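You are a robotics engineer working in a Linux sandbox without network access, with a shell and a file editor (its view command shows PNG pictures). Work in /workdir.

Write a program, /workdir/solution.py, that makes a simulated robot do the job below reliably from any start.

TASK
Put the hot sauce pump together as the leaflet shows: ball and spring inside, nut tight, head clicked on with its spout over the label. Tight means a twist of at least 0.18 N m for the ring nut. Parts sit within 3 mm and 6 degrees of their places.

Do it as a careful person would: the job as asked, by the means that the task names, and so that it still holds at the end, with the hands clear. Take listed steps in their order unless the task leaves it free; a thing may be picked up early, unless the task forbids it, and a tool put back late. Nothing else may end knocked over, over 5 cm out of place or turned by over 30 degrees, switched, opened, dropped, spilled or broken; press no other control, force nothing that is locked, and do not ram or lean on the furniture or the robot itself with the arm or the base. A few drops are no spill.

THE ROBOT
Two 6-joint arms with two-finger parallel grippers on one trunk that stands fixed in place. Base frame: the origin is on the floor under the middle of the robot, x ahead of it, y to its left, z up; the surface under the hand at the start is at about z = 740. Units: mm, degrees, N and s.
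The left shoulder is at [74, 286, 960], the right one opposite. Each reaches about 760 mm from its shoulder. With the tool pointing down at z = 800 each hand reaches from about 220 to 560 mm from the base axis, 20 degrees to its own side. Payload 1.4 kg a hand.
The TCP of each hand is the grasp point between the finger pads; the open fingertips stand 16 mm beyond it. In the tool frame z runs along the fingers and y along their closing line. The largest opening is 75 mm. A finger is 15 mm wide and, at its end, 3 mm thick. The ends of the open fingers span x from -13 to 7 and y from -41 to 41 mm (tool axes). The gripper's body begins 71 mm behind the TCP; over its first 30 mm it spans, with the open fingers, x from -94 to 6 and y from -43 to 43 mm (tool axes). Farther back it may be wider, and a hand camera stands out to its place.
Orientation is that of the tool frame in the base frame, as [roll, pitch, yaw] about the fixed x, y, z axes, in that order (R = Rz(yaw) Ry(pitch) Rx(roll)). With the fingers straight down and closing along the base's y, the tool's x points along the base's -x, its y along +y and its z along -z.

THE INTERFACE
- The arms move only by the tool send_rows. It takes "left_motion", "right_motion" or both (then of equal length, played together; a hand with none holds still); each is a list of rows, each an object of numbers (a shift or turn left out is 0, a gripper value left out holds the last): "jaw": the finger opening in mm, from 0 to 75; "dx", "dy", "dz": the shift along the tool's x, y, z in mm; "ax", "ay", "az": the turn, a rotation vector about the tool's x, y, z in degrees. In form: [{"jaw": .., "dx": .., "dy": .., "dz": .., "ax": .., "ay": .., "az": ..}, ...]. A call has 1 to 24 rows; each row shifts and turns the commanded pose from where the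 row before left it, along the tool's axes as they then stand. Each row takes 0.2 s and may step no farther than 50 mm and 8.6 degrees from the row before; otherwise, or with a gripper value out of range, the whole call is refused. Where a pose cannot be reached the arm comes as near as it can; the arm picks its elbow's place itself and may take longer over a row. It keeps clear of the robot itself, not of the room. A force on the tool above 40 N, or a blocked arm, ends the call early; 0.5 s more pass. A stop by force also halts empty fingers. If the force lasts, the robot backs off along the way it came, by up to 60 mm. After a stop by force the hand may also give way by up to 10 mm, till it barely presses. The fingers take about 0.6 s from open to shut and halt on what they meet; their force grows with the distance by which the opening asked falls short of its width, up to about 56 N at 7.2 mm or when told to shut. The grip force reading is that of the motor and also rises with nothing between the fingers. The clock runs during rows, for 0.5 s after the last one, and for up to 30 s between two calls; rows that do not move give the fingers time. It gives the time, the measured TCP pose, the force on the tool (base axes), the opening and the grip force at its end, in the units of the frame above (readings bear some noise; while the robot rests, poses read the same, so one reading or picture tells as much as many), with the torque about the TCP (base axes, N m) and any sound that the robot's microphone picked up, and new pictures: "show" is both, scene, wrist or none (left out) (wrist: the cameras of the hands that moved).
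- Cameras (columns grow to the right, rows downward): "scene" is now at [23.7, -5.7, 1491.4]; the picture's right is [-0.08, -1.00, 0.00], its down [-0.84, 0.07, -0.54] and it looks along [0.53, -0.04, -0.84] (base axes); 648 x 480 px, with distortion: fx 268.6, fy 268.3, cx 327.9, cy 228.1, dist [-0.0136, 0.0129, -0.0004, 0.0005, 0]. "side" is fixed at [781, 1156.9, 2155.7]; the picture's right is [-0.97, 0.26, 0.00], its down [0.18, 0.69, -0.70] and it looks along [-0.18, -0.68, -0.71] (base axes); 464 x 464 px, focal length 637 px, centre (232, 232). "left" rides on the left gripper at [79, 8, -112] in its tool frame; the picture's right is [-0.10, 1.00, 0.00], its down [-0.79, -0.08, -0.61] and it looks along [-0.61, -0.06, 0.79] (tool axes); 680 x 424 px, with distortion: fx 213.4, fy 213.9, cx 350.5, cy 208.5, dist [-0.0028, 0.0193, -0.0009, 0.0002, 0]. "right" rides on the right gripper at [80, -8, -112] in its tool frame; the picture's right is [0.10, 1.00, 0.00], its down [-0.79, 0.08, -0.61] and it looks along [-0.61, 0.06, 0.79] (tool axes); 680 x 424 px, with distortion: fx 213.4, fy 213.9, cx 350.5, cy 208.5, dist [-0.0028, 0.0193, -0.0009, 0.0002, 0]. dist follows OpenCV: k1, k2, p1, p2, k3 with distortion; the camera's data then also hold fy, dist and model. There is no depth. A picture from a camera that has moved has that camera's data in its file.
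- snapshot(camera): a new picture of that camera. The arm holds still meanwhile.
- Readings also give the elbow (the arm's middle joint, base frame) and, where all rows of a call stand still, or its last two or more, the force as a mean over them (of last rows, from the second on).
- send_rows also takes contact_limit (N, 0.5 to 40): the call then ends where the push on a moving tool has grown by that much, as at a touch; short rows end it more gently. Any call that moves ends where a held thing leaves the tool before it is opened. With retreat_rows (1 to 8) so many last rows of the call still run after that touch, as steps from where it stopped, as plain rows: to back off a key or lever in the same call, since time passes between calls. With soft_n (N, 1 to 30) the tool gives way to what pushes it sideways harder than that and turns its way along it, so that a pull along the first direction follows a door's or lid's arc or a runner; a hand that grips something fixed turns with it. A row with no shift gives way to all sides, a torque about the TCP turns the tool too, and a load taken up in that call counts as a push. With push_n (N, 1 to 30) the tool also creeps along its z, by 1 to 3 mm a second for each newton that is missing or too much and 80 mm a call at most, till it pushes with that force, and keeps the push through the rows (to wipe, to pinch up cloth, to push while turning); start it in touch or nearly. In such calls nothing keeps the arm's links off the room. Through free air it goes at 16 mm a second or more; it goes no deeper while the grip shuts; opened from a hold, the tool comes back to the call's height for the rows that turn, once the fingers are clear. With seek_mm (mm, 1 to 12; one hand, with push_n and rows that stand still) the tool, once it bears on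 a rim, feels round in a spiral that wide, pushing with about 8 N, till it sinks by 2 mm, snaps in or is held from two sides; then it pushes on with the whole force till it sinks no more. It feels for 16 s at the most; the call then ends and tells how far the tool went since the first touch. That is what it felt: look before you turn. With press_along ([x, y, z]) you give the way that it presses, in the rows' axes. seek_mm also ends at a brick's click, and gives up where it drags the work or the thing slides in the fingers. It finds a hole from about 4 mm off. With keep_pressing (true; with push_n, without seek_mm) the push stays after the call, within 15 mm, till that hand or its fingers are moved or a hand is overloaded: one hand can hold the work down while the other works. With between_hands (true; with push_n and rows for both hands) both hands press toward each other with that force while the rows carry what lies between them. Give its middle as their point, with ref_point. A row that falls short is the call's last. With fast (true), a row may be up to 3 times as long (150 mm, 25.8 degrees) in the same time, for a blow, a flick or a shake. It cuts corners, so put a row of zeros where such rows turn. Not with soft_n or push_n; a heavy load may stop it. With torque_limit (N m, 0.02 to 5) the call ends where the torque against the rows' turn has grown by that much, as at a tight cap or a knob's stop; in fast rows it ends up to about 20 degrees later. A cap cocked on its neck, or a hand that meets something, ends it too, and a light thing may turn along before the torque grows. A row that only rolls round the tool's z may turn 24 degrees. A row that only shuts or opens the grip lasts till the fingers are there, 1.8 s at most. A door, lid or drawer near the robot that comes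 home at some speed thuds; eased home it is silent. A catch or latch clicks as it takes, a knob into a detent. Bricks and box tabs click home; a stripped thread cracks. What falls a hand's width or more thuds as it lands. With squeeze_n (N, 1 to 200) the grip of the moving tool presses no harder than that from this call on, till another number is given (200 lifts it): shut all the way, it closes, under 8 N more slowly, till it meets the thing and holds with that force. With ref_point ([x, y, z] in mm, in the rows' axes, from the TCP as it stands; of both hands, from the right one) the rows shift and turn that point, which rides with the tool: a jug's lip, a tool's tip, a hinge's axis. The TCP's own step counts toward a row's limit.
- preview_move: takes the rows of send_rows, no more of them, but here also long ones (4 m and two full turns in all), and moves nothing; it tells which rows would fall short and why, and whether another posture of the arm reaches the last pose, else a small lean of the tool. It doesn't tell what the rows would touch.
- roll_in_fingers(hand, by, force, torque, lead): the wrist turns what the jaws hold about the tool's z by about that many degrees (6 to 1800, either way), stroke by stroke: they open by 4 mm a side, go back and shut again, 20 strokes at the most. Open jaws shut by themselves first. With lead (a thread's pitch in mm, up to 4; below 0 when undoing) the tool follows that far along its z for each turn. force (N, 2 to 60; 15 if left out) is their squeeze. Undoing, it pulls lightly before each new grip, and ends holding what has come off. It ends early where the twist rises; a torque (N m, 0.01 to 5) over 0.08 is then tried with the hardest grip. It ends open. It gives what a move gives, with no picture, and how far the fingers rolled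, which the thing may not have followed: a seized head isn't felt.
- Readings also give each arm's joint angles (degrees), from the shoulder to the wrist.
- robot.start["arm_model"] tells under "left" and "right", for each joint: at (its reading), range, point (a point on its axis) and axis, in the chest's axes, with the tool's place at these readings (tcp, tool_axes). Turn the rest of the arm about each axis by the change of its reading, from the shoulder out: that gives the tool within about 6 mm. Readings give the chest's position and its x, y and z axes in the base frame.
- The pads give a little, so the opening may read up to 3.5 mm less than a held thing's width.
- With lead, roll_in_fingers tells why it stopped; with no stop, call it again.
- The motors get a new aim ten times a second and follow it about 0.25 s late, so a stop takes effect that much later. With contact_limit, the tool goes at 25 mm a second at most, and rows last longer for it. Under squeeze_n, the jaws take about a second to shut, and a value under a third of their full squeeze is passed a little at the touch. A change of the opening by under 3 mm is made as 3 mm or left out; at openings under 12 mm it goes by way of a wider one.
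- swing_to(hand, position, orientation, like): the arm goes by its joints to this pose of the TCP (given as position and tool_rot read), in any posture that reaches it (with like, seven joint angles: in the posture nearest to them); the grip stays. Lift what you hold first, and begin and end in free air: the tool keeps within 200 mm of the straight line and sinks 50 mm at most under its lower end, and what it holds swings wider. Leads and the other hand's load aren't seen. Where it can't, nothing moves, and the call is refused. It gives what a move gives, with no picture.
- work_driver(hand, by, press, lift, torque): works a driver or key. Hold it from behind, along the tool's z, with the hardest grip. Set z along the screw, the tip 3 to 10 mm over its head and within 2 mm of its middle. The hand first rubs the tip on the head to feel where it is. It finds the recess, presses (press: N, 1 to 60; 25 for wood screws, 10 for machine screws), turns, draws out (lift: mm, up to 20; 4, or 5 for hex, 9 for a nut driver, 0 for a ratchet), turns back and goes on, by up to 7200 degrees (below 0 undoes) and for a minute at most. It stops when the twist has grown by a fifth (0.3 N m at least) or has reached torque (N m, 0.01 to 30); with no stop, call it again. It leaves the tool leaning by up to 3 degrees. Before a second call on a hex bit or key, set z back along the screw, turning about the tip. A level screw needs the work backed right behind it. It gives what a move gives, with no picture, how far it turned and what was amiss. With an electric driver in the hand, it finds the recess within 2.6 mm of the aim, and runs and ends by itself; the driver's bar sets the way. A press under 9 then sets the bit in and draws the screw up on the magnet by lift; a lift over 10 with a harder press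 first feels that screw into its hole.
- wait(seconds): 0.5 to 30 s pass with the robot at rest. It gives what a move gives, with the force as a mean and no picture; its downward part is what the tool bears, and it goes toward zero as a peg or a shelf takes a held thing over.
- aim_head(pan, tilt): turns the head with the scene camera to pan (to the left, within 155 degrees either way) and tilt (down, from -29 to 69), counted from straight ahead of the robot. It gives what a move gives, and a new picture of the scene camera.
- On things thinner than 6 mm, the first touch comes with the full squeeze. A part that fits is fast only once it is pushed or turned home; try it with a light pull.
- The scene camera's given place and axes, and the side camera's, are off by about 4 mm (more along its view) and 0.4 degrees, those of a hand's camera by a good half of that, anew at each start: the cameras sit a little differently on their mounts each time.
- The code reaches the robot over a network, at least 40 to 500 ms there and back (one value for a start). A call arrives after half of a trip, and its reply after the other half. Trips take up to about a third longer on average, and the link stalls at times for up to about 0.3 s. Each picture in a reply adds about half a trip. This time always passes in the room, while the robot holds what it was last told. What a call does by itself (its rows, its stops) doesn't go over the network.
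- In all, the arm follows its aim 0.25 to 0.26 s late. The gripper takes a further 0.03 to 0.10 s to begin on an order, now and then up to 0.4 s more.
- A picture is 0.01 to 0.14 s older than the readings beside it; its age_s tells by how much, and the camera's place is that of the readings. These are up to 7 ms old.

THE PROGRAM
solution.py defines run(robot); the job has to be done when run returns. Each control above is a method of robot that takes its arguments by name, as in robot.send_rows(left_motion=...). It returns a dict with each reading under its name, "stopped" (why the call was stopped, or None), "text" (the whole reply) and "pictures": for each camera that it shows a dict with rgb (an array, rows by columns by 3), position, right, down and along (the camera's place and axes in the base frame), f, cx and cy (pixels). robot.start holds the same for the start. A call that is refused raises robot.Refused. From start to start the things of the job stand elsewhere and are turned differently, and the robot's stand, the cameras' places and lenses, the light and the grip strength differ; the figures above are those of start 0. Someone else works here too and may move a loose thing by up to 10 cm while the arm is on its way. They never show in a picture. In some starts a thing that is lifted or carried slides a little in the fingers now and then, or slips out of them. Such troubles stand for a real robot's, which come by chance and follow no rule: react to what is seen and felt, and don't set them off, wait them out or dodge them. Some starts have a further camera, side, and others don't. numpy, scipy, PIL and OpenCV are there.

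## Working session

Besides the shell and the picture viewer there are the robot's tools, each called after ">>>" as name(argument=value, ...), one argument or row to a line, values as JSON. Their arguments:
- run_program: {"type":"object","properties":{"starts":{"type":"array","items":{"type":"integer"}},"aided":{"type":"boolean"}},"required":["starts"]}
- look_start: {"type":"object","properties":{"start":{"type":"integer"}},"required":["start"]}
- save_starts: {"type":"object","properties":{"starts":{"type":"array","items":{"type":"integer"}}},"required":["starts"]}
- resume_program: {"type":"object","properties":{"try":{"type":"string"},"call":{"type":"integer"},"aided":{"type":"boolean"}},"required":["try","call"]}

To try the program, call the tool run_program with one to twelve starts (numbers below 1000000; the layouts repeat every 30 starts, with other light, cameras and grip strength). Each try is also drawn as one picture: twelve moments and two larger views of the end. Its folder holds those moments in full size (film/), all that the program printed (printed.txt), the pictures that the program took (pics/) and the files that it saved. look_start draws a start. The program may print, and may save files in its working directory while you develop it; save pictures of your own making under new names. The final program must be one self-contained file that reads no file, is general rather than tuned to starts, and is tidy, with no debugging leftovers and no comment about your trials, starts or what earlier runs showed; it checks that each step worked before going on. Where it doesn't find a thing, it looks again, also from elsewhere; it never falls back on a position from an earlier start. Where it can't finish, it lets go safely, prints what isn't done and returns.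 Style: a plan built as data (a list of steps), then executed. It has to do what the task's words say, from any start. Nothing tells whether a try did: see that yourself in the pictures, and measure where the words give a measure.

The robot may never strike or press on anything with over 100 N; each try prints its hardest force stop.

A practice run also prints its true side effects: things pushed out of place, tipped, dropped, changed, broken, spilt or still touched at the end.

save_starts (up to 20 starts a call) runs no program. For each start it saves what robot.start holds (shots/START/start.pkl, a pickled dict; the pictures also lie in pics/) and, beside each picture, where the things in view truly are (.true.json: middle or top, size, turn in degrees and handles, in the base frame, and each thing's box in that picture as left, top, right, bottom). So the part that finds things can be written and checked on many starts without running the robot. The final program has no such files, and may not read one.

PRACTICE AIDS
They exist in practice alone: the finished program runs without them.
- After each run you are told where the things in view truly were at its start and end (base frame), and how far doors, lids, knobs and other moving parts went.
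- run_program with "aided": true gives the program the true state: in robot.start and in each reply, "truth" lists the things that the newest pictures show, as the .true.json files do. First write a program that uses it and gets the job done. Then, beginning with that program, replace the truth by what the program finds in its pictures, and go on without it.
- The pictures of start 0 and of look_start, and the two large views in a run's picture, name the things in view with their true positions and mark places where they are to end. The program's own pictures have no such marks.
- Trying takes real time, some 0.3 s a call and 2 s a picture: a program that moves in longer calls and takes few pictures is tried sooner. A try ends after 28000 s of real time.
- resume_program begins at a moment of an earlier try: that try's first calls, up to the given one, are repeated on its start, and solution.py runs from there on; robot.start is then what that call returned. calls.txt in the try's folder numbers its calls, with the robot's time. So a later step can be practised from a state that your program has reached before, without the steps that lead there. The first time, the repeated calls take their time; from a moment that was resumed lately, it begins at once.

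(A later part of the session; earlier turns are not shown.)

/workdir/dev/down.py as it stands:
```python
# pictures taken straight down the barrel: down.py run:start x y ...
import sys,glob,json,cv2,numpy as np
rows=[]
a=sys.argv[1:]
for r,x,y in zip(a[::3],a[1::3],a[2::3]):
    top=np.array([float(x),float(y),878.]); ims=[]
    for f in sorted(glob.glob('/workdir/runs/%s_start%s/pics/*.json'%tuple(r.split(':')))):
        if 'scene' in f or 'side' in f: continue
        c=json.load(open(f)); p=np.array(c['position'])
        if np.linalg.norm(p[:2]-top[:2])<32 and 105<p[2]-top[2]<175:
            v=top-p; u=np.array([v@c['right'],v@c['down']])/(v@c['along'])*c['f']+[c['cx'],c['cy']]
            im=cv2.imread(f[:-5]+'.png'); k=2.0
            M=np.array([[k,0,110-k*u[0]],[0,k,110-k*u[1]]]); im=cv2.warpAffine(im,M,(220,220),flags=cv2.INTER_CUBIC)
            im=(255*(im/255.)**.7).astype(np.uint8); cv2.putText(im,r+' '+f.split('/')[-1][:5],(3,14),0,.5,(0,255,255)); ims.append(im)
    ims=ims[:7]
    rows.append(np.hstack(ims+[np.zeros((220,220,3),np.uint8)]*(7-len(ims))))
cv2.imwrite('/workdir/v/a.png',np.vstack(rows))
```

View /workdir/v/a.png

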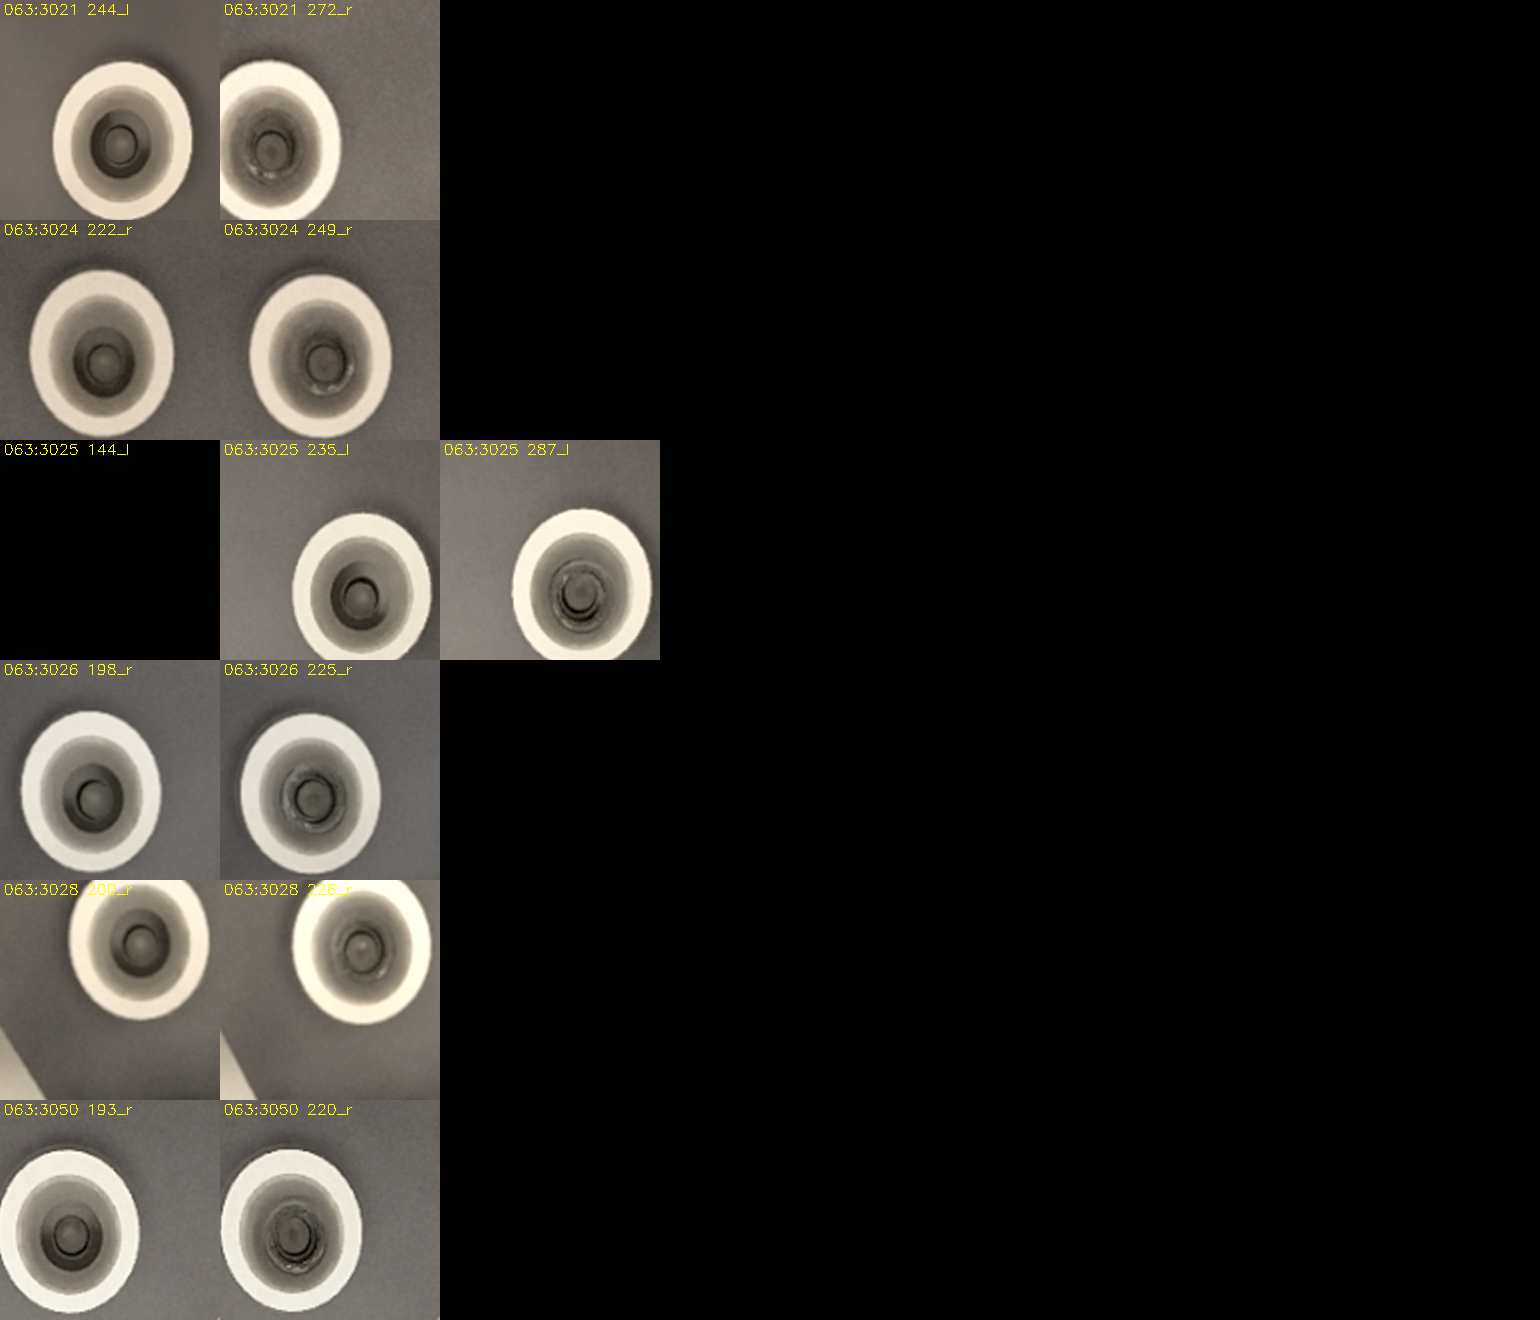

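View /workdir/runs/063_start3028/film.png

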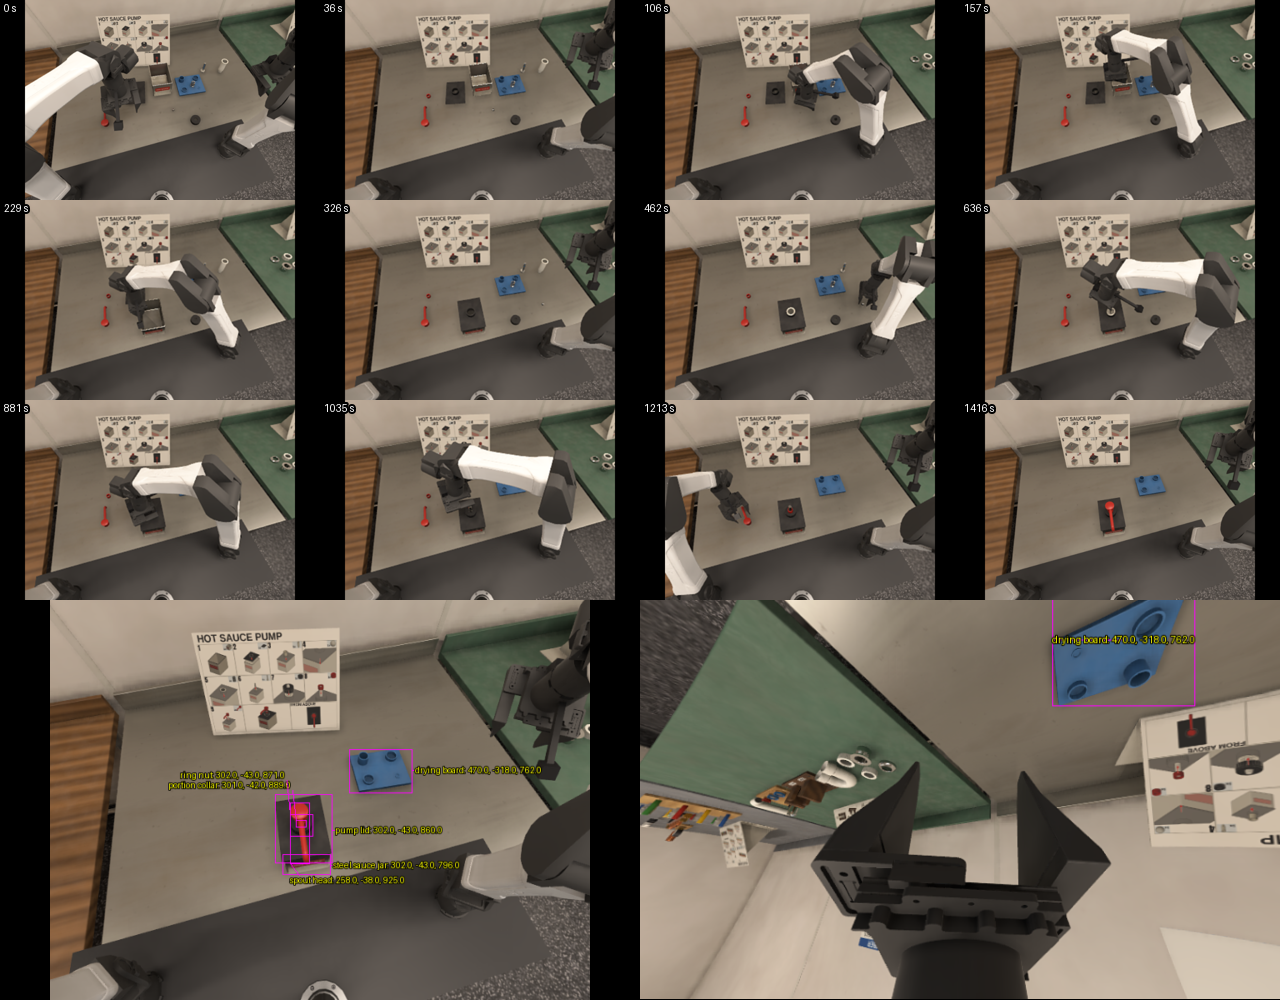

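>>> run_program(
  starts=[3029,3031,3033,3035,3037,3039],
  aided=false,
)

```text
start 3029: the program ran to its end; ended at 1891 s after 574 calls; force stops 1, the hardest at 40 N; side effects: none; picture: runs/064_start3029/film.png
truly, at the start (base frame, mm): steel sauce jar middle [719.0, -1.0, 796.0], turned 6.0 degrees; pump lid middle [617.0, 185.0, 755.0], turned 2.0 degrees; pump barrel middle [480.0, 173.0, 792.0], turned 28.0 degrees; pump spring middle [439.0, -138.0, 760.0], turned 149.0 degrees; pump plunger middle [446.0, -226.0, 780.0], turned -24.0 degrees; portion collar middle [507.0, 229.0, 747.0], turned -32.0 degrees; ring nut middle [609.0, -277.0, 750.0], turned 68.0 degrees; spout head middle [371.0, 199.0, 754.0], turned -134.0 degrees; drying board middle [570.0, -130.0, 762.0], turned -90.0 degrees
truly, at the end (base frame, mm): steel sauce jar middle [316.0, 63.0, 796.0], turned 3.0 degrees; pump lid middle [315.0, 63.0, 860.0], turned 3.0 degrees; pump barrel middle [315.0, 63.0, 826.0], turned 31.0 degrees; pump spring middle [313.0, 63.0, 825.0], turned -179.0 degrees; portion collar middle [315.0, 63.0, 889.0], turned -68.0 degrees; ring nut middle [315.0, 63.0, 871.0], turned 108.0 degrees; spout head middle [316.0, 21.0, 926.0], turned 3.0 degrees
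put the spring into the barrel: the spring is not where it was
The pump is together.

start 3031: the program ran to its end; ended at 1336 s after 420 calls; force stops 0; side effects: none; picture: runs/064_start3031/film.png
truly, at the start (base frame, mm): steel sauce jar middle [563.0, 146.0, 796.0], turned 80.0 degrees; pump lid middle [330.0, 176.0, 755.0], turned 68.0 degrees; pump barrel middle [550.0, -292.0, 792.0], turned -46.0 degrees; valve ball middle [554.0, 13.0, 747.0], turned 7.0 degrees; pump spring middle [341.0, -180.0, 760.0], turned 57.0 degrees; pump plunger middle [435.0, -34.0, 780.0], turned -130.0 degrees; portion collar middle [446.0, 368.0, 747.0], turned 43.0 degrees; ring nut middle [336.0, 7.0, 750.0], turned 133.0 degrees; spout head middle [575.0, 381.0, 754.0], turned -68.0 degrees; drying board middle [470.0, -180.0, 762.0], turned -90.0 degrees
truly, at the end (base frame, mm): steel sauce jar middle [317.0, 53.0, 796.0], turned 79.0 degrees; pump lid middle [317.0, 53.0, 860.0], turned 78.0 degrees; portion collar middle [317.0, 53.0, 889.0], turned -10.0 degrees; ring nut middle [317.0, 53.0, 871.0], turned 134.0 degrees; spout head middle [359.0, 44.0, 927.0], turned 78.0 degrees
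The pump is together.

start 3033: the program ran to its end; ended at 1324 s after 407 calls; force stops 0; side effects: none; picture: runs/064_start3033/film.png
truly, at the start (base frame, mm): steel sauce jar middle [403.0, -108.0, 796.0], turned -74.0 degrees; pump lid middle [500.0, 93.0, 755.0], turned 85.0 degrees; pump barrel middle [578.0, -446.0, 792.0], turned -28.0 degrees; valve ball middle [405.0, -226.0, 747.0], turned -93.0 degrees; pump spring middle [657.0, -277.0, 760.0], turned -88.0 degrees; pump plunger middle [574.0, -293.0, 794.0], turned -142.0 degrees; portion collar middle [396.0, 183.0, 747.0], turned -89.0 degrees; ring nut middle [366.0, -368.0, 750.0], turned 41.0 degrees; spout head middle [542.0, 258.0, 754.0], turned -180.0 degrees; drying board middle [535.0, -305.0, 762.0], turned -94.0 degrees
truly, at the end (base frame, mm): steel sauce jar middle [314.0, -59.0, 796.0], turned -72.0 degrees; pump lid middle [315.0, -59.0, 860.0], turned 108.0 degrees; pump plunger middle [315.0, -59.0, 885.0], turned -105.0 degrees; portion collar middle [314.0, -59.0, 889.0], turned -135.0 degrees; ring nut middle [315.0, -59.0, 871.0], turned 93.0 degrees; spout head middle [274.0, -72.0, 927.0], turned -72.0 degrees; drying board middle [535.0, -305.0, 762.0], turned -94.0 degrees
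The pump is together.

start 3035: the program ran to its end; ended at 1341 s after 428 calls; force stops 0; side effects: none; picture: runs/064_start3035/film.png
truly, at the start (base frame, mm): steel sauce jar middle [409.0, -84.0, 796.0], turned -115.0 degrees; pump lid middle [628.0, -61.0, 755.0], turned 172.0 degrees; pump barrel middle [480.0, -322.0, 806.0], turned 131.0 degrees; valve ball middle [560.0, -410.0, 747.0], turned -109.0 degrees; pump spring middle [400.0, -416.0, 760.0], turned 87.0 degrees; pump plunger middle [626.0, -217.0, 780.0], turned 58.0 degrees; portion collar middle [523.0, 303.0, 747.0], turned 25.0 degrees; ring nut middle [484.0, -471.0, 750.0], turned 172.0 degrees; spout head middle [540.0, 152.0, 754.0], turned -35.0 degrees; drying board middle [480.0, -280.0, 762.0], turned -96.0 degrees
truly, at the end (base frame, mm): steel sauce jar middle [309.0, -58.0, 796.0], turned -117.0 degrees; pump lid middle [309.0, -58.0, 860.0], turned -118.0 degrees; pump plunger middle [308.0, -58.0, 885.0], turned 86.0 degrees; portion collar middle [308.0, -58.0, 889.0], turned -33.0 degrees; ring nut middle [309.0, -58.0, 871.0], turned -134.0 degrees; spout head middle [271.0, -38.0, 925.0], turned -118.0 degrees; drying board middle [480.0, -280.0, 762.0], turned -96.0 degrees
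The pump is together.

start 3037: the program ran to its end; ended at 5127 s after 1669 calls; force stops 2, the hardest at 40 N; side effects: none; picture: runs/064_start3037/film.png
truly, at the start (base frame, mm): steel sauce jar middle [633.0, -53.0, 796.0], turned -175.0 degrees; pump lid middle [704.0, 198.0, 755.0], turned 98.0 degrees; pump barrel middle [406.0, -117.0, 792.0], turned -60.0 degrees; valve ball middle [433.0, -51.0, 747.0], turned -170.0 degrees; pump spring middle [520.0, -505.0, 760.0], turned -70.0 degrees; pump plunger middle [448.0, -349.0, 780.0], turned -141.0 degrees; portion collar middle [453.0, 198.0, 747.0], turned -36.0 degrees; ring nut middle [652.0, -505.0, 750.0], turned 9.0 degrees; spout head middle [544.0, 154.0, 754.0], turned 17.0 degrees; drying board middle [488.0, -212.0, 762.0], turned -92.0 degrees
truly, at the end (base frame, mm): steel sauce jar middle [308.0, 54.0, 796.0], turned 173.0 degrees; pump lid middle [337.0, 44.0, 865.0], turned -59.0 degrees; pump barrel middle [337.0, 42.0, 831.0], turned -74.0 degrees; pump spring middle [336.0, 43.0, 830.0], turned -14.0 degrees; pump plunger middle [336.0, 47.0, 890.0], turned -104.0 degrees; portion collar middle [453.0, 198.0, 747.0], turned -36.0 degrees; ring nut middle [337.0, 45.0, 876.0], turned 21.0 degrees; spout head middle [331.0, 279.0, 754.0], turned -58.0 degrees; drying board middle [488.0, -212.0, 762.0], turned -92.0 degrees
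bring the jar within reach: the jar is not where it was
tighten the ring nut: the lid is not where it was
see that the lid has stayed down: the lid does not go down into the jar
see that the lid has stayed down: the lid does not go down into the jar
see that the lid has stayed down: the lid does not go down into the jar
see that the lid has stayed down: the lid does not go down into the jar
see that the lid has stayed down: the lid does not go down into the jar
see that the lid has stayed down: the lid does not go down into the jar
see that the lid has stayed down: the lid does not go down into the jar
see that the lid has stayed down: the lid does not go down into the jar
see that the lid has stayed down: the lid does not go down into the jar
see that the lid has stayed down: the lid does not go down into the jar
Not done: see that the lid has stayed down; put the portion collar over the rod; click the head on; turn the spout over the label; take the hands away.

start 3039: the program ran to its end; ended at 1452 s after 463 calls; force stops 1, the hardest at 40 N; side effects: none; picture: runs/064_start3039/film.png
truly, at the start (base frame, mm): steel sauce jar middle [505.0, -163.0, 796.0], turned -100.0 degrees; pump lid middle [411.0, 2.0, 755.0], turned -81.0 degrees; pump barrel middle [360.0, -136.0, 792.0], turned 30.0 degrees; valve ball middle [436.0, -538.0, 747.0], turned -11.0 degrees; pump spring middle [337.0, -259.0, 760.0], turned -141.0 degrees; pump plunger middle [566.0, -375.0, 780.0], turned 18.0 degrees; portion collar middle [386.0, -103.0, 747.0], turned 105.0 degrees; ring nut middle [469.0, -484.0, 750.0], turned -170.0 degrees; spout head middle [614.0, 141.0, 754.0], turned 77.0 degrees; drying board middle [470.0, -330.0, 762.0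], turned -90.0 degrees
truly, at the end (base frame, mm): steel sauce jar middle [311.0, 53.0, 796.0], turned -103.0 degrees; pump lid middle [311.0, 53.0, 860.0], turned -103.0 degrees; pump barrel middle [311.0, 53.0, 826.0], turned 50.0 degrees; pump spring middle [310.0, 52.0, 825.0], turned -99.0 degrees; pump plunger middle [310.0, 53.0, 885.0], turned 75.0 degrees; portion collar middle [310.0, 53.0, 889.0], turned 88.0 degrees; ring nut middle [311.0, 53.0, 871.0], turned -102.0 degrees; spout head middle [269.0, 63.0, 926.0], turned -103.0 degrees; drying board middle [470.0, -330.0, 762.0], turned -90.0 degrees
The pump is together.
```

```bash
cd /workdir && python dev/down.py 064:3029 316 63 064:3031 317 53 064:3033 314 -59 064:3035 309 -58 064:3039 311 53; grep -n -i -E "roll_in|stopped|torque" runs/064_start3037/calls.txt | cut -c1-260 | head -40
```

```text
489:489 1477.0 s roll_in_fingers
493:493 1493.8 s roll_in_fingers
500:500 1519.6 s roll_in_fingers
507:507 1562.2 s roll_in_fingers
547:547 1713.7 s roll_in_fingers
557:557 1758.8 s roll_in_fingers
```

View /workdir/v/a.png

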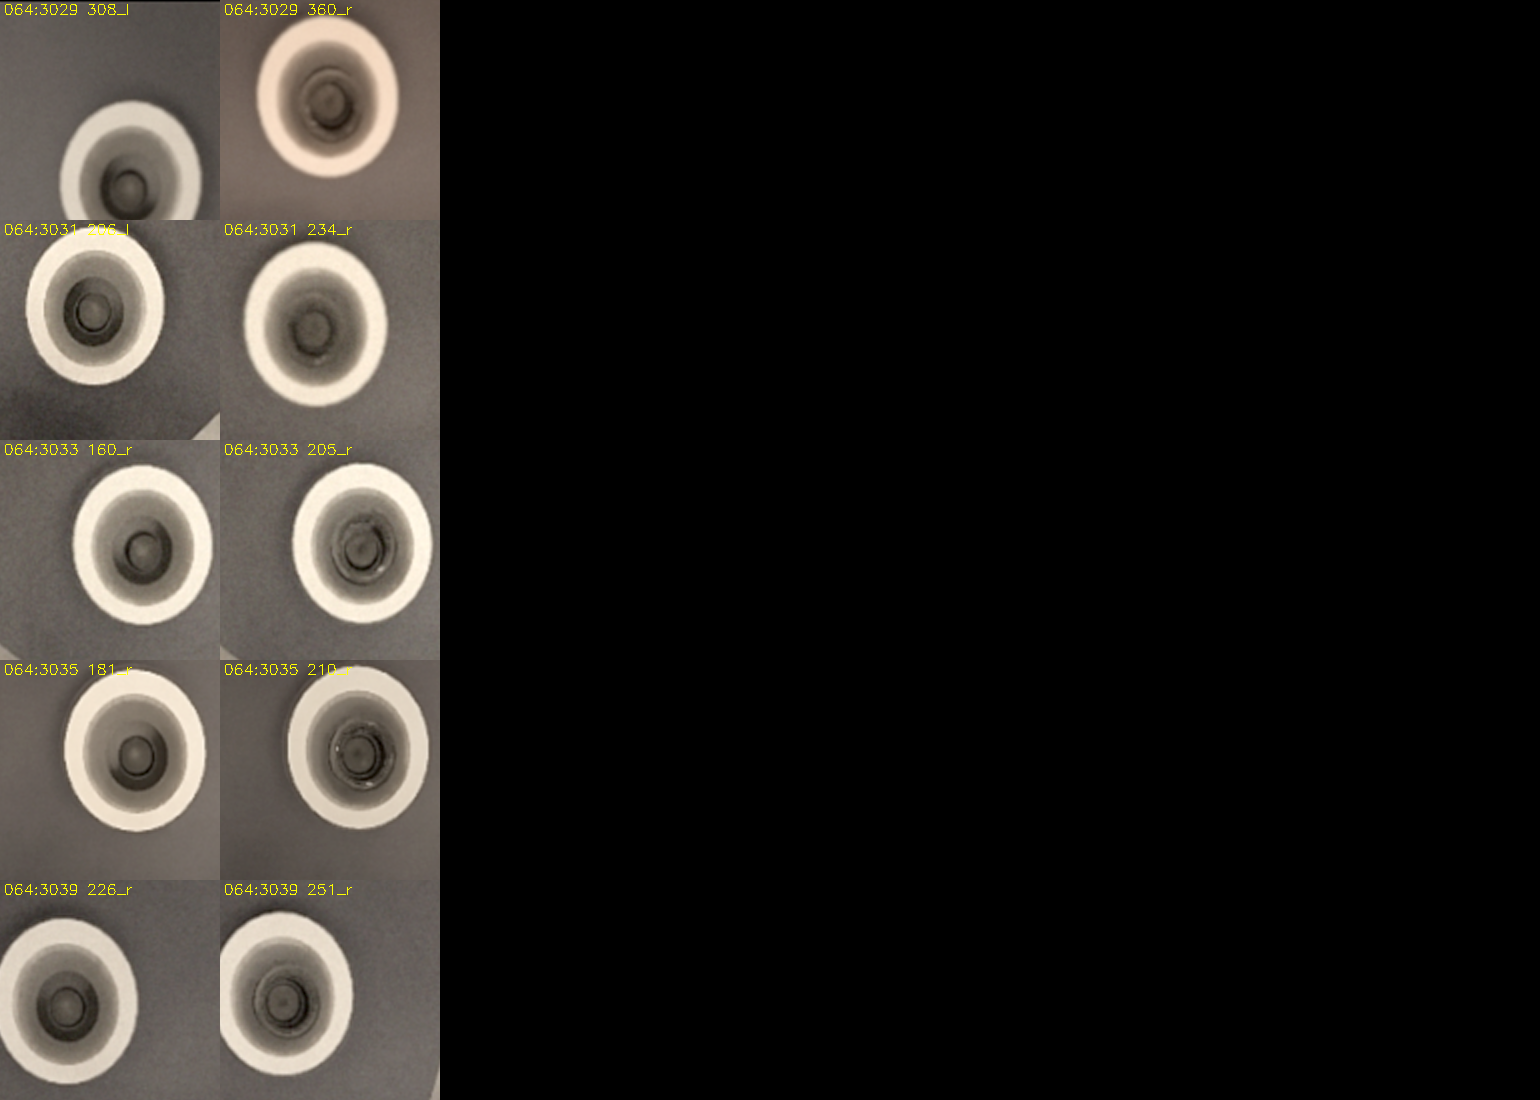

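View /workdir/runs/064_start3037/film.png

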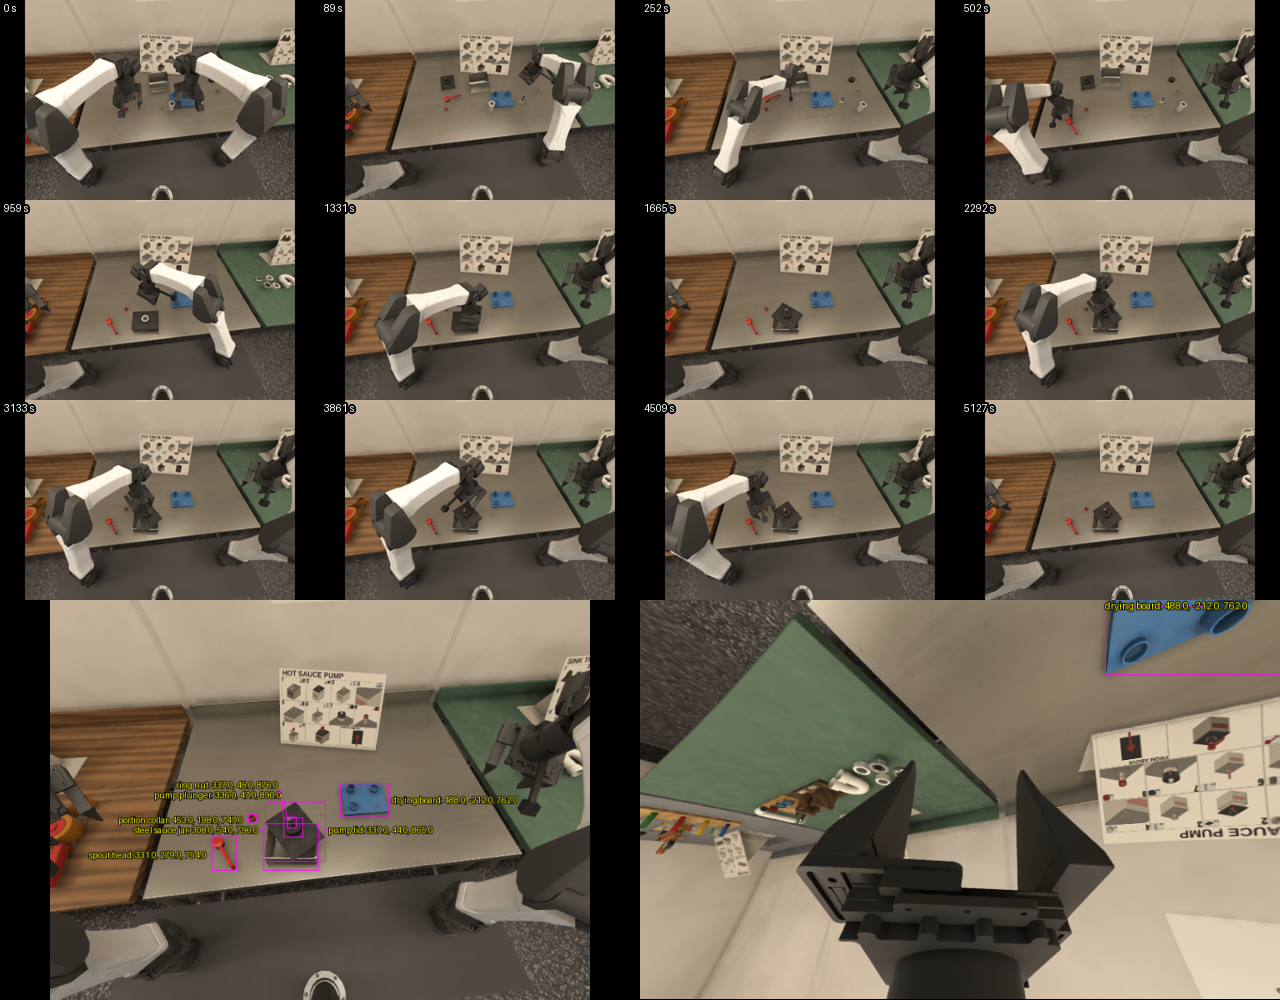

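```bash
cd /workdir && wc -l src/* && cat src/m_assembly.py | head -420
```

```text
    92 src/a_geometry.py
   260 src/b_solids.py
   134 src/c_kinematics.py
    99 src/d_parts.py
   209 src/e_view.py
   185 src/f_world.py
   146 src/g_rig.py
   423 src/h_plan.py
    82 src/i_eyes.py
   250 src/j_find.py
   186 src/k_scout.py
   252 src/l_handling.py
   409 src/m_assembly.py
    59 src/n_main.py
  2786 total
# --------------------------------------------------------------------------- putting the pump together

BLOCKED = 5.2           # a part that stays this far above its aim rests on something
JUST_RELEASED = (1.5, 1.5, 3.0, 1.5, 1.5, 3.0)
JUST_SEEN = (2.0, 2.0, 0.15, 0.1, 0.1, 0.7)
ON_THE_RIM = (2.5, 2.5, 2.5, 2.5, 2.5, 1.0)
LID_LEAN = 1.8          # a lid that leans more than this has an edge on the jar's rim
LID_SEAT = 105.0
LID_SLIDE = 11.0
LID_PRESS = 5.0
CLEAR_FIT = 0.48
SEATED = (0.6, 0.6, 0.3, 0.2, 0.2, 4.0)
# Parts whose outline is lost in the barrel: the radius and height of a ring in there that each of them lights up,
# and how bright that ring's shaded half is then at least, against that of the barrel's wall.
INSIDE = {BALL: (3.0, 18.0, 0.4), SPRING: (11.5, 29.0, 0.42)}
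# The least score with which a part counts as seen on its seat: what lies there without it fits fairly well too.
ON_SEAT = {BARREL: 0.58, PLUNGER: GOOD_FIT, NUT: GLIMPSE, COLLAR: 0.45, HEAD: GLIMPSE}
NUT_TORQUE = 0.25
NUT_GUARD = 0.4
NUT_PITCH = 3.0
NUT_SQUEEZE = 25.0
NUT_PRESS = 8.0
NUT_STROKE = 120.0
NUT_LAST_STROKE = 40.0
NUT_LEVELS = (25.0, 16.0)       # on the thread's start, and home
HEAD_PUSHES = (10, 16, 21, 25, 29, 33, 37, 44, 52, 60)
SPOUT_PLAY = 2.5
HEAD_LEANS = (1.8, 2.3, math.inf, math.inf)     # how far the head may lean at each look


@dataclass
class Fitting:
    """How a part goes to its place. Each level is a height of the part's foot in the frame of its base."""
    part: str
    base: str
    mouth: float            # the level at which it is lined up, just short of entering
    play: float             # how far off the axis it may be there
    way: tuple              # the levels that it has to get down to
    further: tuple          # levels that it is taken to if it goes freely; it drops the rest of the way
    seat: float
    guide: str = None       # the part on whose axis it is lined up, if that is not its base
    steepest: float = 20.0  # the tool's greatest tilt


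def seat_under(lid):
    return moved(on_table(lid), LID_SEAT * Z)


class Worker(Handler):
    def __init__(self, robot):
        super().__init__(robot)
        self.released = np.zeros(3)     # how far off its seat's axis the latest part was let go
        self.entered = set()            # the parts that were last let go at their places
        self.clicked = False

    def level(self, base, height, spin=0.0, guide=None):
        """The upright pose at a level, in line with the middle of the guide's top, turned from the jar by the spin."""
        world, guide = self.world, guide or base
        place = flat(carry(world.pose(guide), KINDS[guide].height * Z)) + (world.pose(base)[2, 3] + height) * Z
        return frame(place, on_table(world.pose(JAR))[:3, :3] @ turn(spin * Z))

    def fetch(self, fitting):
        """A move that takes a part to its place; where there is none, the part is first stood within easy reach."""
        name, last = fitting.part, (fitting.mouth, *fitting.way, *fitting.further)[-1]
        goals = [self.level(fitting.base, last, spin) for spin in np.arange(0, 360, KINDS[name].symmetry or 360)]

        def direct(pose):
            takings = self.planner.takings(name, pose, fitting.steepest)
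            return self.planner.best_move(name, takings, goals, fitting.mouth - last + 20)

        for _ in range(6):
            self.locate_all()
            move = direct(self.world.pose(name))
            if move.hand:
                return move
            hands = [hand for hand in HANDS if reach_to(hand, goals[0][:3, 3]) < 450]
            self.relay(name, hands or HANDS, onward=lambda pose: direct(pose).cost)
        raise Trouble(f"the {name} cannot be brought to the jar")

    def insert(self, fitting, move):
        """Line the held part up and lower it, trying again where it catches."""
        hand, name, root = move.hand, fitting.part, self.world.root(JAR)
        spin = turn_of(self.level(JAR, 0)[:3, :3].T @ move.goal()[:3, :3])[2]
        spin -= wrap(spin, KINDS[name].symmetry or 1)

        def goal(height):
            return self.level(fitting.base, height, spin, fitting.guide)

        def hidden(height):
            """The held part, if its outline is lost in the barrel at this level."""
            return name if name in INSIDE or (name == PLUNGER and height < fitting.mouth) else None

        def bring(height, **options):
            """Ease the part to a level; gives what it misses that by."""
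            self.rig.ease(hand, self.tool_for(name, goal(height)), show="wrist", **options)
            if height >= fitting.mouth:
                self.rig.learn_sag(hand)
            self.eyes.study(hand, hidden(height))
            self.check_hold(hand, name)
            self.note("brought", height, self.miss(name, goal(height)))
            return self.miss(name, goal(height))

        def sinks(height):
            return bring(height, pace=1.5, shake=0.9, fade=6)[2] < BLOCKED

        def feels_in(height):
            self.rig.feel_down(hand)
            self.eyes.look(hand, hidden(height))
            return sinks(height)

        for attempt in range(5):
            looks = 2 if attempt or name == LID else 1
            jar_seen = self.inspect(hand, name, self.tool_for(name, goal(fitting.mouth + 20)), looks)
            bring(fitting.mouth + 20, pace=10, fade=8)
            if not jar_seen and self.eyes.scores.get(root, 0) < GOOD_FIT:
                self.give_lost(root)
            for tries in range(8):
                miss = bring(fitting.mouth)
                if norm(miss[:2]) < fitting.play * (1 + 0.1 * tries) and abs(miss[2]) < 3:
                    break
            if all(sinks(height) or ((attempt or name == HEAD) and feels_in(height)) for height in fitting.way):
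                all(map(sinks, fitting.further))
                return
            bring(fitting.mouth + 20, pace=3)
        raise Trouble(f"the {name} does not go in")

    def press_home(self, hand, fitting):
        """Press the held head down, harder and harder, until it clicks on."""
        rig, name, seat = self.rig, fitting.part, self.level(fitting.base, fitting.seat)
        tool = self.tool_for(name, seat)
        for push in HEAD_PUSHES:
            try:
                rig.ease(hand, tool, shake=0.3, fade=4, force=-push * Z)
            except Trouble:
                rig.anchor(hand)
            self.note("pressed", push, rig.reply[hand + "_wrist_force"], rig.sounds)
            self.check_hold(hand, name)
            if "snap" in rig.sounds or "click" in rig.sounds:
                break
        else:
            self.settle(hand, moved(tool, 9 * Z), pace=2)
            if self.miss(name, self.level(fitting.base, fitting.seat))[2] > BLOCKED:
                raise Trouble(f"the {name} does not click on")
        self.clicked = True
        self.world.put(name, self.level(fitting.base, fitting.seat), JUST_RELEASED, fitting.base)
        rig.ease(hand, moved(tool, Z), fade=8)

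    def install(self, fitting):
        """Take a part to its place and let go of it there."""
        name, world, move = fitting.part, self.world, self.fetch(fitting)
        self.note("fit", name, move.hand, move.cost, angle_between(move.grip[:3, 2], -Z))
        self.entered.discard(name)
        self.pick(name, move)
        self.rig.sounds = ""
        try:
            self.insert(fitting, move)
            if name == HEAD:
                self.press_home(move.hand, fitting)
        except Trouble:
            off_axis = flat(self.miss(name, self.level(fitting.base, 0))) if fitting.base in world.known() else 99 * X
            if self.holds(move.hand) or norm(off_axis) > 12:
                self.planner.failed.append((move.hand, move.tool))
                raise
            print(f"The {name} slipped out over its place.")
        seat = self.level(fitting.base, fitting.seat)
        self.released = np.clip(flat(self.miss(name, seat)), -0.8, 0.8)
        self.entered.add(name)
        self.eyes.ignored |= {name} & set(INSIDE)
        self.let_go(move.hand, name, moved(seat, self.released), JUST_RELEASED, fitting.base)

    def shows_inside(self, name):
        """Look straight down the barrel; tells whether a part shows in it."""
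        world, top, options = self.world, self.level(BARREL, 104)[:3, 3], []
        for hand in HANDS:
            axes = pointing(HEADINGS[:, None], (-10, -20)).reshape(-1, 3, 3)
            tools = frames(top + 140 * Z - axes @ world.nodes[camera_of(hand)].pose[:3, 3], axes)
            costs = self.planner.costs(hand, tools, 0, OPEN, self.planner.obstacles())
            options.append((costs.min() + 5 * self.is_parked(hand), hand, tools[costs.argmin()]))
        cost, hand, tool = min(options, key=lambda option: option[0])
        if not np.isfinite(cost):
            return False
        self.go_to(hand, tool)
        radius, height, least = INSIDE[name]
        rings = [self.eyes.brightness(BARREL, radius, height), self.eyes.brightness(BARREL, 14.2, 70)]
        ring, wall = ndimage.uniform_filter1d(rings, 13, mode="wrap").min(1)
        self.note("inside", name, ring / wall, wall, self.eyes.scores)
        return ring > least * wall

    def is_amiss(self, fitting):
        miss = self.miss(fitting.part, self.level(fitting.base, fitting.seat))
        return norm(miss[:3]) > 6 or norm(miss[3:5]) > (LID_LEAN if fitting.part == LID else 7)

    def is_pictured(self, name):
        """Tell whether the latest picture shows a part near its seat; the dark nut has to hide the barrel's pale flange."""
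        flange, plate = np.median([self.eyes.brightness(BARREL, 17.3, 104), self.eyes.brightness(LID, 45, 12)], axis=1)
        return self.eyes.scores.get(name, 0) > ON_SEAT[name] and (name != NUT or flange < 1.6 * plate)

    def shows_outside(self, fitting):
        """Tell whether the latest picture shows a part on its seat, or else one of a few others shows it near that."""
        name = fitting.part
        if not self.is_pictured(name) or self.is_amiss(fitting):
            self.world.loosen(name, JUST_RELEASED)
            for stop in self.best_outlooks(carry(self.world.pose(name), 45 * spokes(8) + KINDS[name].height * Z), 4):
                self.tour([stop])
                if self.is_pictured(name):
                    break
        return self.is_pictured(name)

    def shows_lid(self):
        """Look at the lid until two pictures show it well, and with that how it leans; tells whether any showed it."""
        scores = []
        self.world.loosen(LID, ON_THE_RIM)
        for stop in self.best_outlooks(carry(self.world.pose(JAR), RIM), 5):
            self.tour([stop])
            scores.append(self.eyes.scores.get(LID, 0))
            self.note("lid", scores[-1], self.miss(LID, self.level(JAR, 105)))
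            if sum(score > CLEAR_FIT for score in scores) == 2:
                break
        return max(scores) > GOOD_FIT

    def confirm(self, fitting):
        """Make sure that a part is seen on its seat."""
        name, world = fitting.part, self.world
        seen = self.shows_lid() if name == LID else self.shows_inside(name) if name in INSIDE else self.shows_outside(fitting)
        amiss = self.is_amiss(fitting) and (name == LID or self.eyes.scores.get(name, 0) > CLEAR_FIT)
        self.note("confirm", name, seen, self.eyes.scores.get(name), self.miss(name, self.level(fitting.base, fitting.seat)))
        self.eyes.ignored.discard(name)
        if not seen:
            self.lose(name)
            raise Trouble(f"the {name} does not show at its place")
        if amiss or (name == HEAD and not self.clicked):
            world.put(name, world.pose(name), JUST_RELEASED)
            raise Trouble(f"the {name} does not sit right")

    def fit(self, fitting):
        """Put a part in its place; one that was let go there and is nowhere else is in, even if it does not show.
        Once the lid is on, the jar and the parts are tracked by it."""
        name, world = fitting.part, self.world
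        self.locate(world.root(JAR))
        if name not in self.entered or name in (LID, HEAD) or self.search(name):
            if world.nodes[name].parent != fitting.base:
                self.install(fitting)
            if name != HEAD or not self.clicked:
                self.confirm(fitting)
        if name == LID:
            world.put(LID, seat_under(world.pose(LID)), ON_TABLE)
            world.put(JAR, on_table(world.pose(LID)), np.full(6, 0.01), LID)
        else:
            world.put(name, moved(self.level(fitting.base, fitting.seat), self.released), SEATED, fitting.base)
        self.eyes.ignored |= {JAR, name} - {LID, BARREL, PLUNGER, HEAD}

    def stroke_nut(self, hand, degrees):
        """Turn the nut once, bearing down so that the lid stays in the jar; tells whether its twist stopped the hand."""
        rig, start, bound = self.rig, self.rig.target(hand), False
        steady = dict(pace=24, shake=0, fade=2)
        rig.set_jaw(hand, 0, squeeze_n=NUT_SQUEEZE)
        rig.ease(hand, start, force=-NUT_PRESS * Z, **steady)
        end = start @ frame(degrees * NUT_PITCH / 360 * Z, turn(degrees * Z))
        try:
            rig.ease(hand, end, force=-NUT_PRESS * Z, torque_limit=NUT_GUARD, **steady)
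        except Trouble:
            bound = True
        turned = turn_of(inverse(start) @ self.world.pose(hand))[2]
        rig.ease(hand, rig.target(hand), **steady)
        self.release_nut(hand, turned)
        return bound

    def twist_nut(self, hand):
        """Try the full twist on the nut; tells whether it was reached."""
        reply = self.rig.take(self.rig.robot.roll_in_fingers(
            hand=hand, by=NUT_LAST_STROKE, force=NUT_SQUEEZE, torque=NUT_TORQUE, lead=NUT_PITCH))
        self.rig.lose_aim(hand)
        self.release_nut(hand, reply["fingers rolled"])
        return "twist" in (reply["stopped"] or "")

    def release_nut(self, hand, turned):
        pose = self.world.nodes[NUT].pose
        pose[2, 3] = np.clip(pose[2, 3] - turned * NUT_PITCH / 360, NUT_LEVELS[1], NUT_LEVELS[0])
        self.note("turned", turned, pose[2, 3], self.rig.sounds)
        self.rig.set_jaw(hand, OPEN)
        self.rig.anchor(hand)

    def over_nut(self, heading, above=0.0):
        return frame(carry(self.world.pose(NUT), (KINDS[NUT].height + above) * Z), pointing(heading, 0))

    def nut_hand(self):
        """The hand that is nearer to the nut, and its heading toward that."""
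        place = self.world.pose(NUT)[:3, 3]
        hand = min(HANDS, key=lambda hand: reach_to(hand, place))
        return hand, bearing(place - SHOULDER[hand])

    def reach_nut(self, hand, heading):
        self.rig.set_jaw(hand, OPEN)
        self.go_to(hand, self.over_nut(heading, HOVER))
        self.expect(hand, LID)
        self.settle(hand, self.over_nut(heading))

    def centre_on_nut(self, hand, heading):
        """Turn the open fingers round the nut to a heading, watching the lid."""
        for tries_left in (2, 1, 0):
            self.settle(hand, self.over_nut(heading), pace=24)
            if self.eyes.scores.get(LID, 0) < GOOD_FIT and tries_left:
                self.withdraw(hand)
                self.expect(hand, LID)
            elif norm(gap(self.world.pose(hand), self.over_nut(heading))[:3]) < 2:
                break

    def tighten(self):
        """Screw the nut down until its twist stops the fingers twice running; if it binds early, back it off."""
        def degrees_to(level):
            return (self.world.nodes[NUT].pose[2, 3] - level) * 360 / NUT_PITCH

        self.locate(LID)
        (hand, heading), stops = self.nut_hand(), 0
        self.reach_nut(hand, heading)
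        for _ in range(25):
            stroke = min(degrees_to(NUT_LEVELS[1]) - NUT_LAST_STROKE / 2, NUT_STROKE)
            last = stops or stroke < 15
            self.centre_on_nut(hand, heading + (NUT_LAST_STROKE if last else stroke) / 2)
            stops = stops + 1 if (self.twist_nut(hand) if last else self.stroke_nut(hand, stroke)) else 0
            if stops == 2:
                break
        cocked = stops == 2 and degrees_to(NUT_LEVELS[1]) > 400
        for _ in range(cocked * (1 - math.floor(degrees_to(NUT_LEVELS[0]) / NUT_STROKE))):
            self.centre_on_nut(hand, heading - NUT_STROKE / 2)
            self.stroke_nut(hand, -NUT_STROKE)
        self.centre_on_nut(hand, heading)
        self.withdraw(hand)
        if cocked or stops < 2:
            raise Trouble("the nut binds early" if cocked else "the nut does not tighten")

    def slide_lid(self, way):
        """Take the nut, with a finger on each side of the spout's place, and rub the lid along the jar's rim."""
        rig, (hand, heading) = self.rig, self.nut_hand()
        heading += wrap(bearing(self.world.pose(LID)[:3, 1]) - heading, 180)
        self.reach_nut(hand, heading)
        self.centre_on_nut(hand, heading)
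        start = rig.target(hand)
        rig.set_jaw(hand, 0, squeeze_n=NUT_SQUEEZE)
        rig.ease(hand, moved(start, LID_SLIDE * way - 3 * Z), pace=0.8, force=-LID_PRESS * Z)
        rig.goal[hand] = self.world.posture(hand)
        rig.ease(hand, rig.target(hand), shake=0.4, fade=4)
        rig.set_jaw(hand, OPEN)
        self.world.slacken(LID)
        self.withdraw(hand)

    def square_lid(self):
        """Make sure that the lid is still down in the jar. One with an edge on the rim is slid toward its lower side;
        one that lies level but seems too high is slid each way once, for an edge to drop in."""
        world, untried = self.world, [Y, X]
        for _ in range(6):
            self.locate(LID)
            world.put(LID, seat_under(world.pose(LID)), PUT_DOWN)
            if not self.shows_lid():
                self.give_lost(LID)
            lid = world.pose(LID)
            seat = seat_under(lid)
            self.note("square", gap(lid, seat))
            if angle_between(lid[:3, 2], Z) > LID_LEAN:
                self.slide_lid(unit(flat(lid[:3, 2])))
            elif lid[2, 3] > seat[2, 3] + BLOCKED and untried:
                self.slide_lid(seat[:3, :3] @ untried.pop())
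            else:
                world.put(LID, seat, JUST_SEEN)
                return
        raise Trouble("the lid does not go down into the jar")

    def look_across_spout(self, hand):
        """Look at the head from beside its spout; a view along the spout hides how that rises or falls."""
        head, camera = self.world.pose(HEAD), self.world.nodes[camera_of(hand)].pose[:3, 3]
        axes = pointing(HEADINGS[::3, None], (-30, -15, 0, 15, 30)).reshape(-1, 3, 3)
        tools = frames(carry(head, (0, -35, 19)) - 65 * axes[:, :, 2], axes)
        sideways = np.abs(unit(axes @ (camera - 65 * Z)) @ head[:3, 0])
        costs = self.planner.costs(hand, tools, 0, OPEN, self.planner.obstacles()) - 100 * sideways
        if np.isfinite(costs.min()):
            self.go_to(hand, tools[costs.argmin()])

    def aim_spout(self):
        """Look at the head from two sides, and set it straight while it leans or its spout is not over the label."""
        rig, world = self.rig, self.world
        for lean in HEAD_LEANS:
            self.square_lid()
            move = self.planner.best_move(HEAD, self.planner.takings(HEAD, world.pose(HEAD), 20), [self.level(HEAD, 0)], 0)
            if not move.hand:
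                raise Trouble("neither hand can reach the head")
            world.loosen(HEAD, JUST_RELEASED)
            rig.set_jaw(move.hand, OPEN)
            self.look_across_spout(move.hand)
            self.go_to(move.hand, world.pose(HEAD) @ move.grip @ frame(-HOVER * Z))
            self.expect(move.hand, HEAD)
            height = world.nodes[HEAD].pose[2, 3]
            miss = self.miss(HEAD, self.level(LID, height))
            self.note("spout", miss, height)
            if abs(miss[5]) < SPOUT_PLAY and norm(miss[3:5]) < lean:
                return
            self.close_on(HEAD, move)
            rig.ease(move.hand, self.level(LID, height) @ inverse(world.pose(HEAD)) @ world.pose(move.hand))
            self.let_go(move.hand, HEAD, self.level(LID, height), SEATED, LID)
        raise Trouble("the spout does not stay over the label")

    def clear_hands(self):
        for hand in HANDS:
            self.park(hand)

    def give_up(self):
        self.recover()
        self.clear_hands()
```

```bash
cd /workdir && sed -n 455,560p runs/064_start3037/calls.txt | awk '{printf "%s:%s:%s ", $1,$2,$4}'; echo; ls runs/064_start3037/pics | grep -E "^(4[5-9]|5[0-6])[0-9]_.*png" | tr '\n' ' '; echo; ls runs/064_start3037 | head; cat dev/pv.py
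```

```text
455:1366.1:send_rows 456:1368.9:send_rows 457:1370.3:send_rows 458:1376.5:send_rows 459:1377.9:send_rows 460:1379.5:send_rows 461:1380.3:swing_to 462:1385.9:send_rows 463:1389.9:send_rows 464:1392.7:send_rows 465:1394.2:send_rows 466:1401.1:send_rows 467:1402.5:send_rows 468:1403.9:send_rows 469:1404.7:swing_to 470:1410.1:send_rows 471:1413.8:send_rows 472:1416.6:send_rows 473:1418.0:send_rows 474:1423.6:send_rows 475:1425.0:send_rows 476:1426.4:send_rows 477:1427.2:swing_to 478:1432.7:send_rows 479:1436.3:send_rows 480:1440.4:send_rows 481:1443.2:send_rows 482:1444.6:send_rows 483:1450.1:send_rows 484:1451.5:send_rows 485:1452.9:send_rows 486:1453.7:swing_to 487:1459.1:send_rows 488:1461.1:send_rows 489:1477.0:roll_in_fingers 490:1478.2:send_rows 491:1479.0:swing_to 492:1484.0:send_rows 493:1493.8:roll_in_fingers 494:1495.2:send_rows 495:1496.0:swing_to 496:1499.8:send_rows 497:1503.8:send_rows 498:1508.3:send_rows 499:1512.7:send_rows 500:1519.6:roll_in_fingers 501:1520.8:send_rows 502:1521.6:swing_to 503:1526.8:send_rows 504:1530.7:send_rows 505:1535.2:send_rows 506:1539.5:send_rows 507:1562.2:roll_in_fingers 508:1563.5:send_rows 509:1564.3:swing_to 510:1569.7:send_rows 511:1573.7:send_rows 512:1576.8:send_rows 513:1581.7:send_rows 514:1583.0:send_rows 515:1584.9:send_rows 516:1585.8:swing_to 517:1586.6:send_rows 518:1588.6:send_rows 519:1591.4:send_rows 520:1596.2:send_rows 521:1597.0:swing_to 522:1601.4:send_rows 523:1604.2:send_rows 524:1606.8:send_rows 525:1615.0:send_rows 526:1615.8:swing_to 527:1620.8:send_rows 528:1626.0:send_rows 529:1626.8:swing_to 530:1632.2:send_rows 531:1633.0:send_rows 532:1637.3:send_rows 533:1641.7:send_rows 534:1664.9:send_rows 535:1665.7:send_rows 536:1666.5:swing_to 537:1669.9:send_rows 538:1671.8:send_rows 539:1676.2:send_rows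 540:1679.8:send_rows 541:1681.4:send_rows 542:1684.9:send_rows 543:1685.8:swing_to 544:1688.4:send_rows 545:1693.8:send_rows 546:1698.4:send_rows 547:1713.7:roll_in_fingers 548:1715.0:send_rows 549:1715.8:swing_to 550:1720.2:send_rows 551:1724.0:send_rows 552:1727.0:send_rows 553:1731.5:send_rows 554:1736.4:send_rows 555:1740.1:send_rows 556:1744.5:send_rows 557:1758.8:roll_in_fingers 558:1760.0:send_rows 559:1760.8:swing_to 560:1765.2:send_rows 
450_right.png 451_right.png 452_right.png 455_right.png 462_left.png 463_left.png 465_left.png 466_left.png 467_left.png 476_left.png 484_left.png 492_left.png 501_left.png 509_left.png 517_left.png 526_left.png 534_left.png 535_left.png 543_left.png 548_left.png 552_left.png 553_left.png 554_left.png 555_left.png 559_left.png 560_left.png 561_left.png 562_left.png 567_left.png 568_left.png 569_left.png 
calls.txt
film
film.png
pics
printed.txt
solution.py
import sys,glob,cv2,numpy as np
d='/workdir/runs/%s_start%s/pics/'%tuple(sys.argv[1].split(':')); cols=int(sys.argv[2]); sc=float(sys.argv[3]); ims=[]
for n in sys.argv[4:]:
    f=sorted(glob.glob(d+'%03d_*.png'%int(n)))[0]; i=cv2.resize((255*(cv2.imread(f)[::-1,::-1]/255.)**.8).astype(np.uint8),None,fx=sc,fy=sc,interpolation=cv2.INTER_AREA); cv2.putText(i,f.split('/')[-1][:5],(3,16),0,.6,(0,255,255),2); ims.append(i)
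while len(ims)%cols: ims.append(np.zeros_like(ims[0]))
cv2.imwrite('/workdir/v/a.png',np.vstack([np.hstack(ims[i:i+cols]) for i in range(0,len(ims),cols)]))
```

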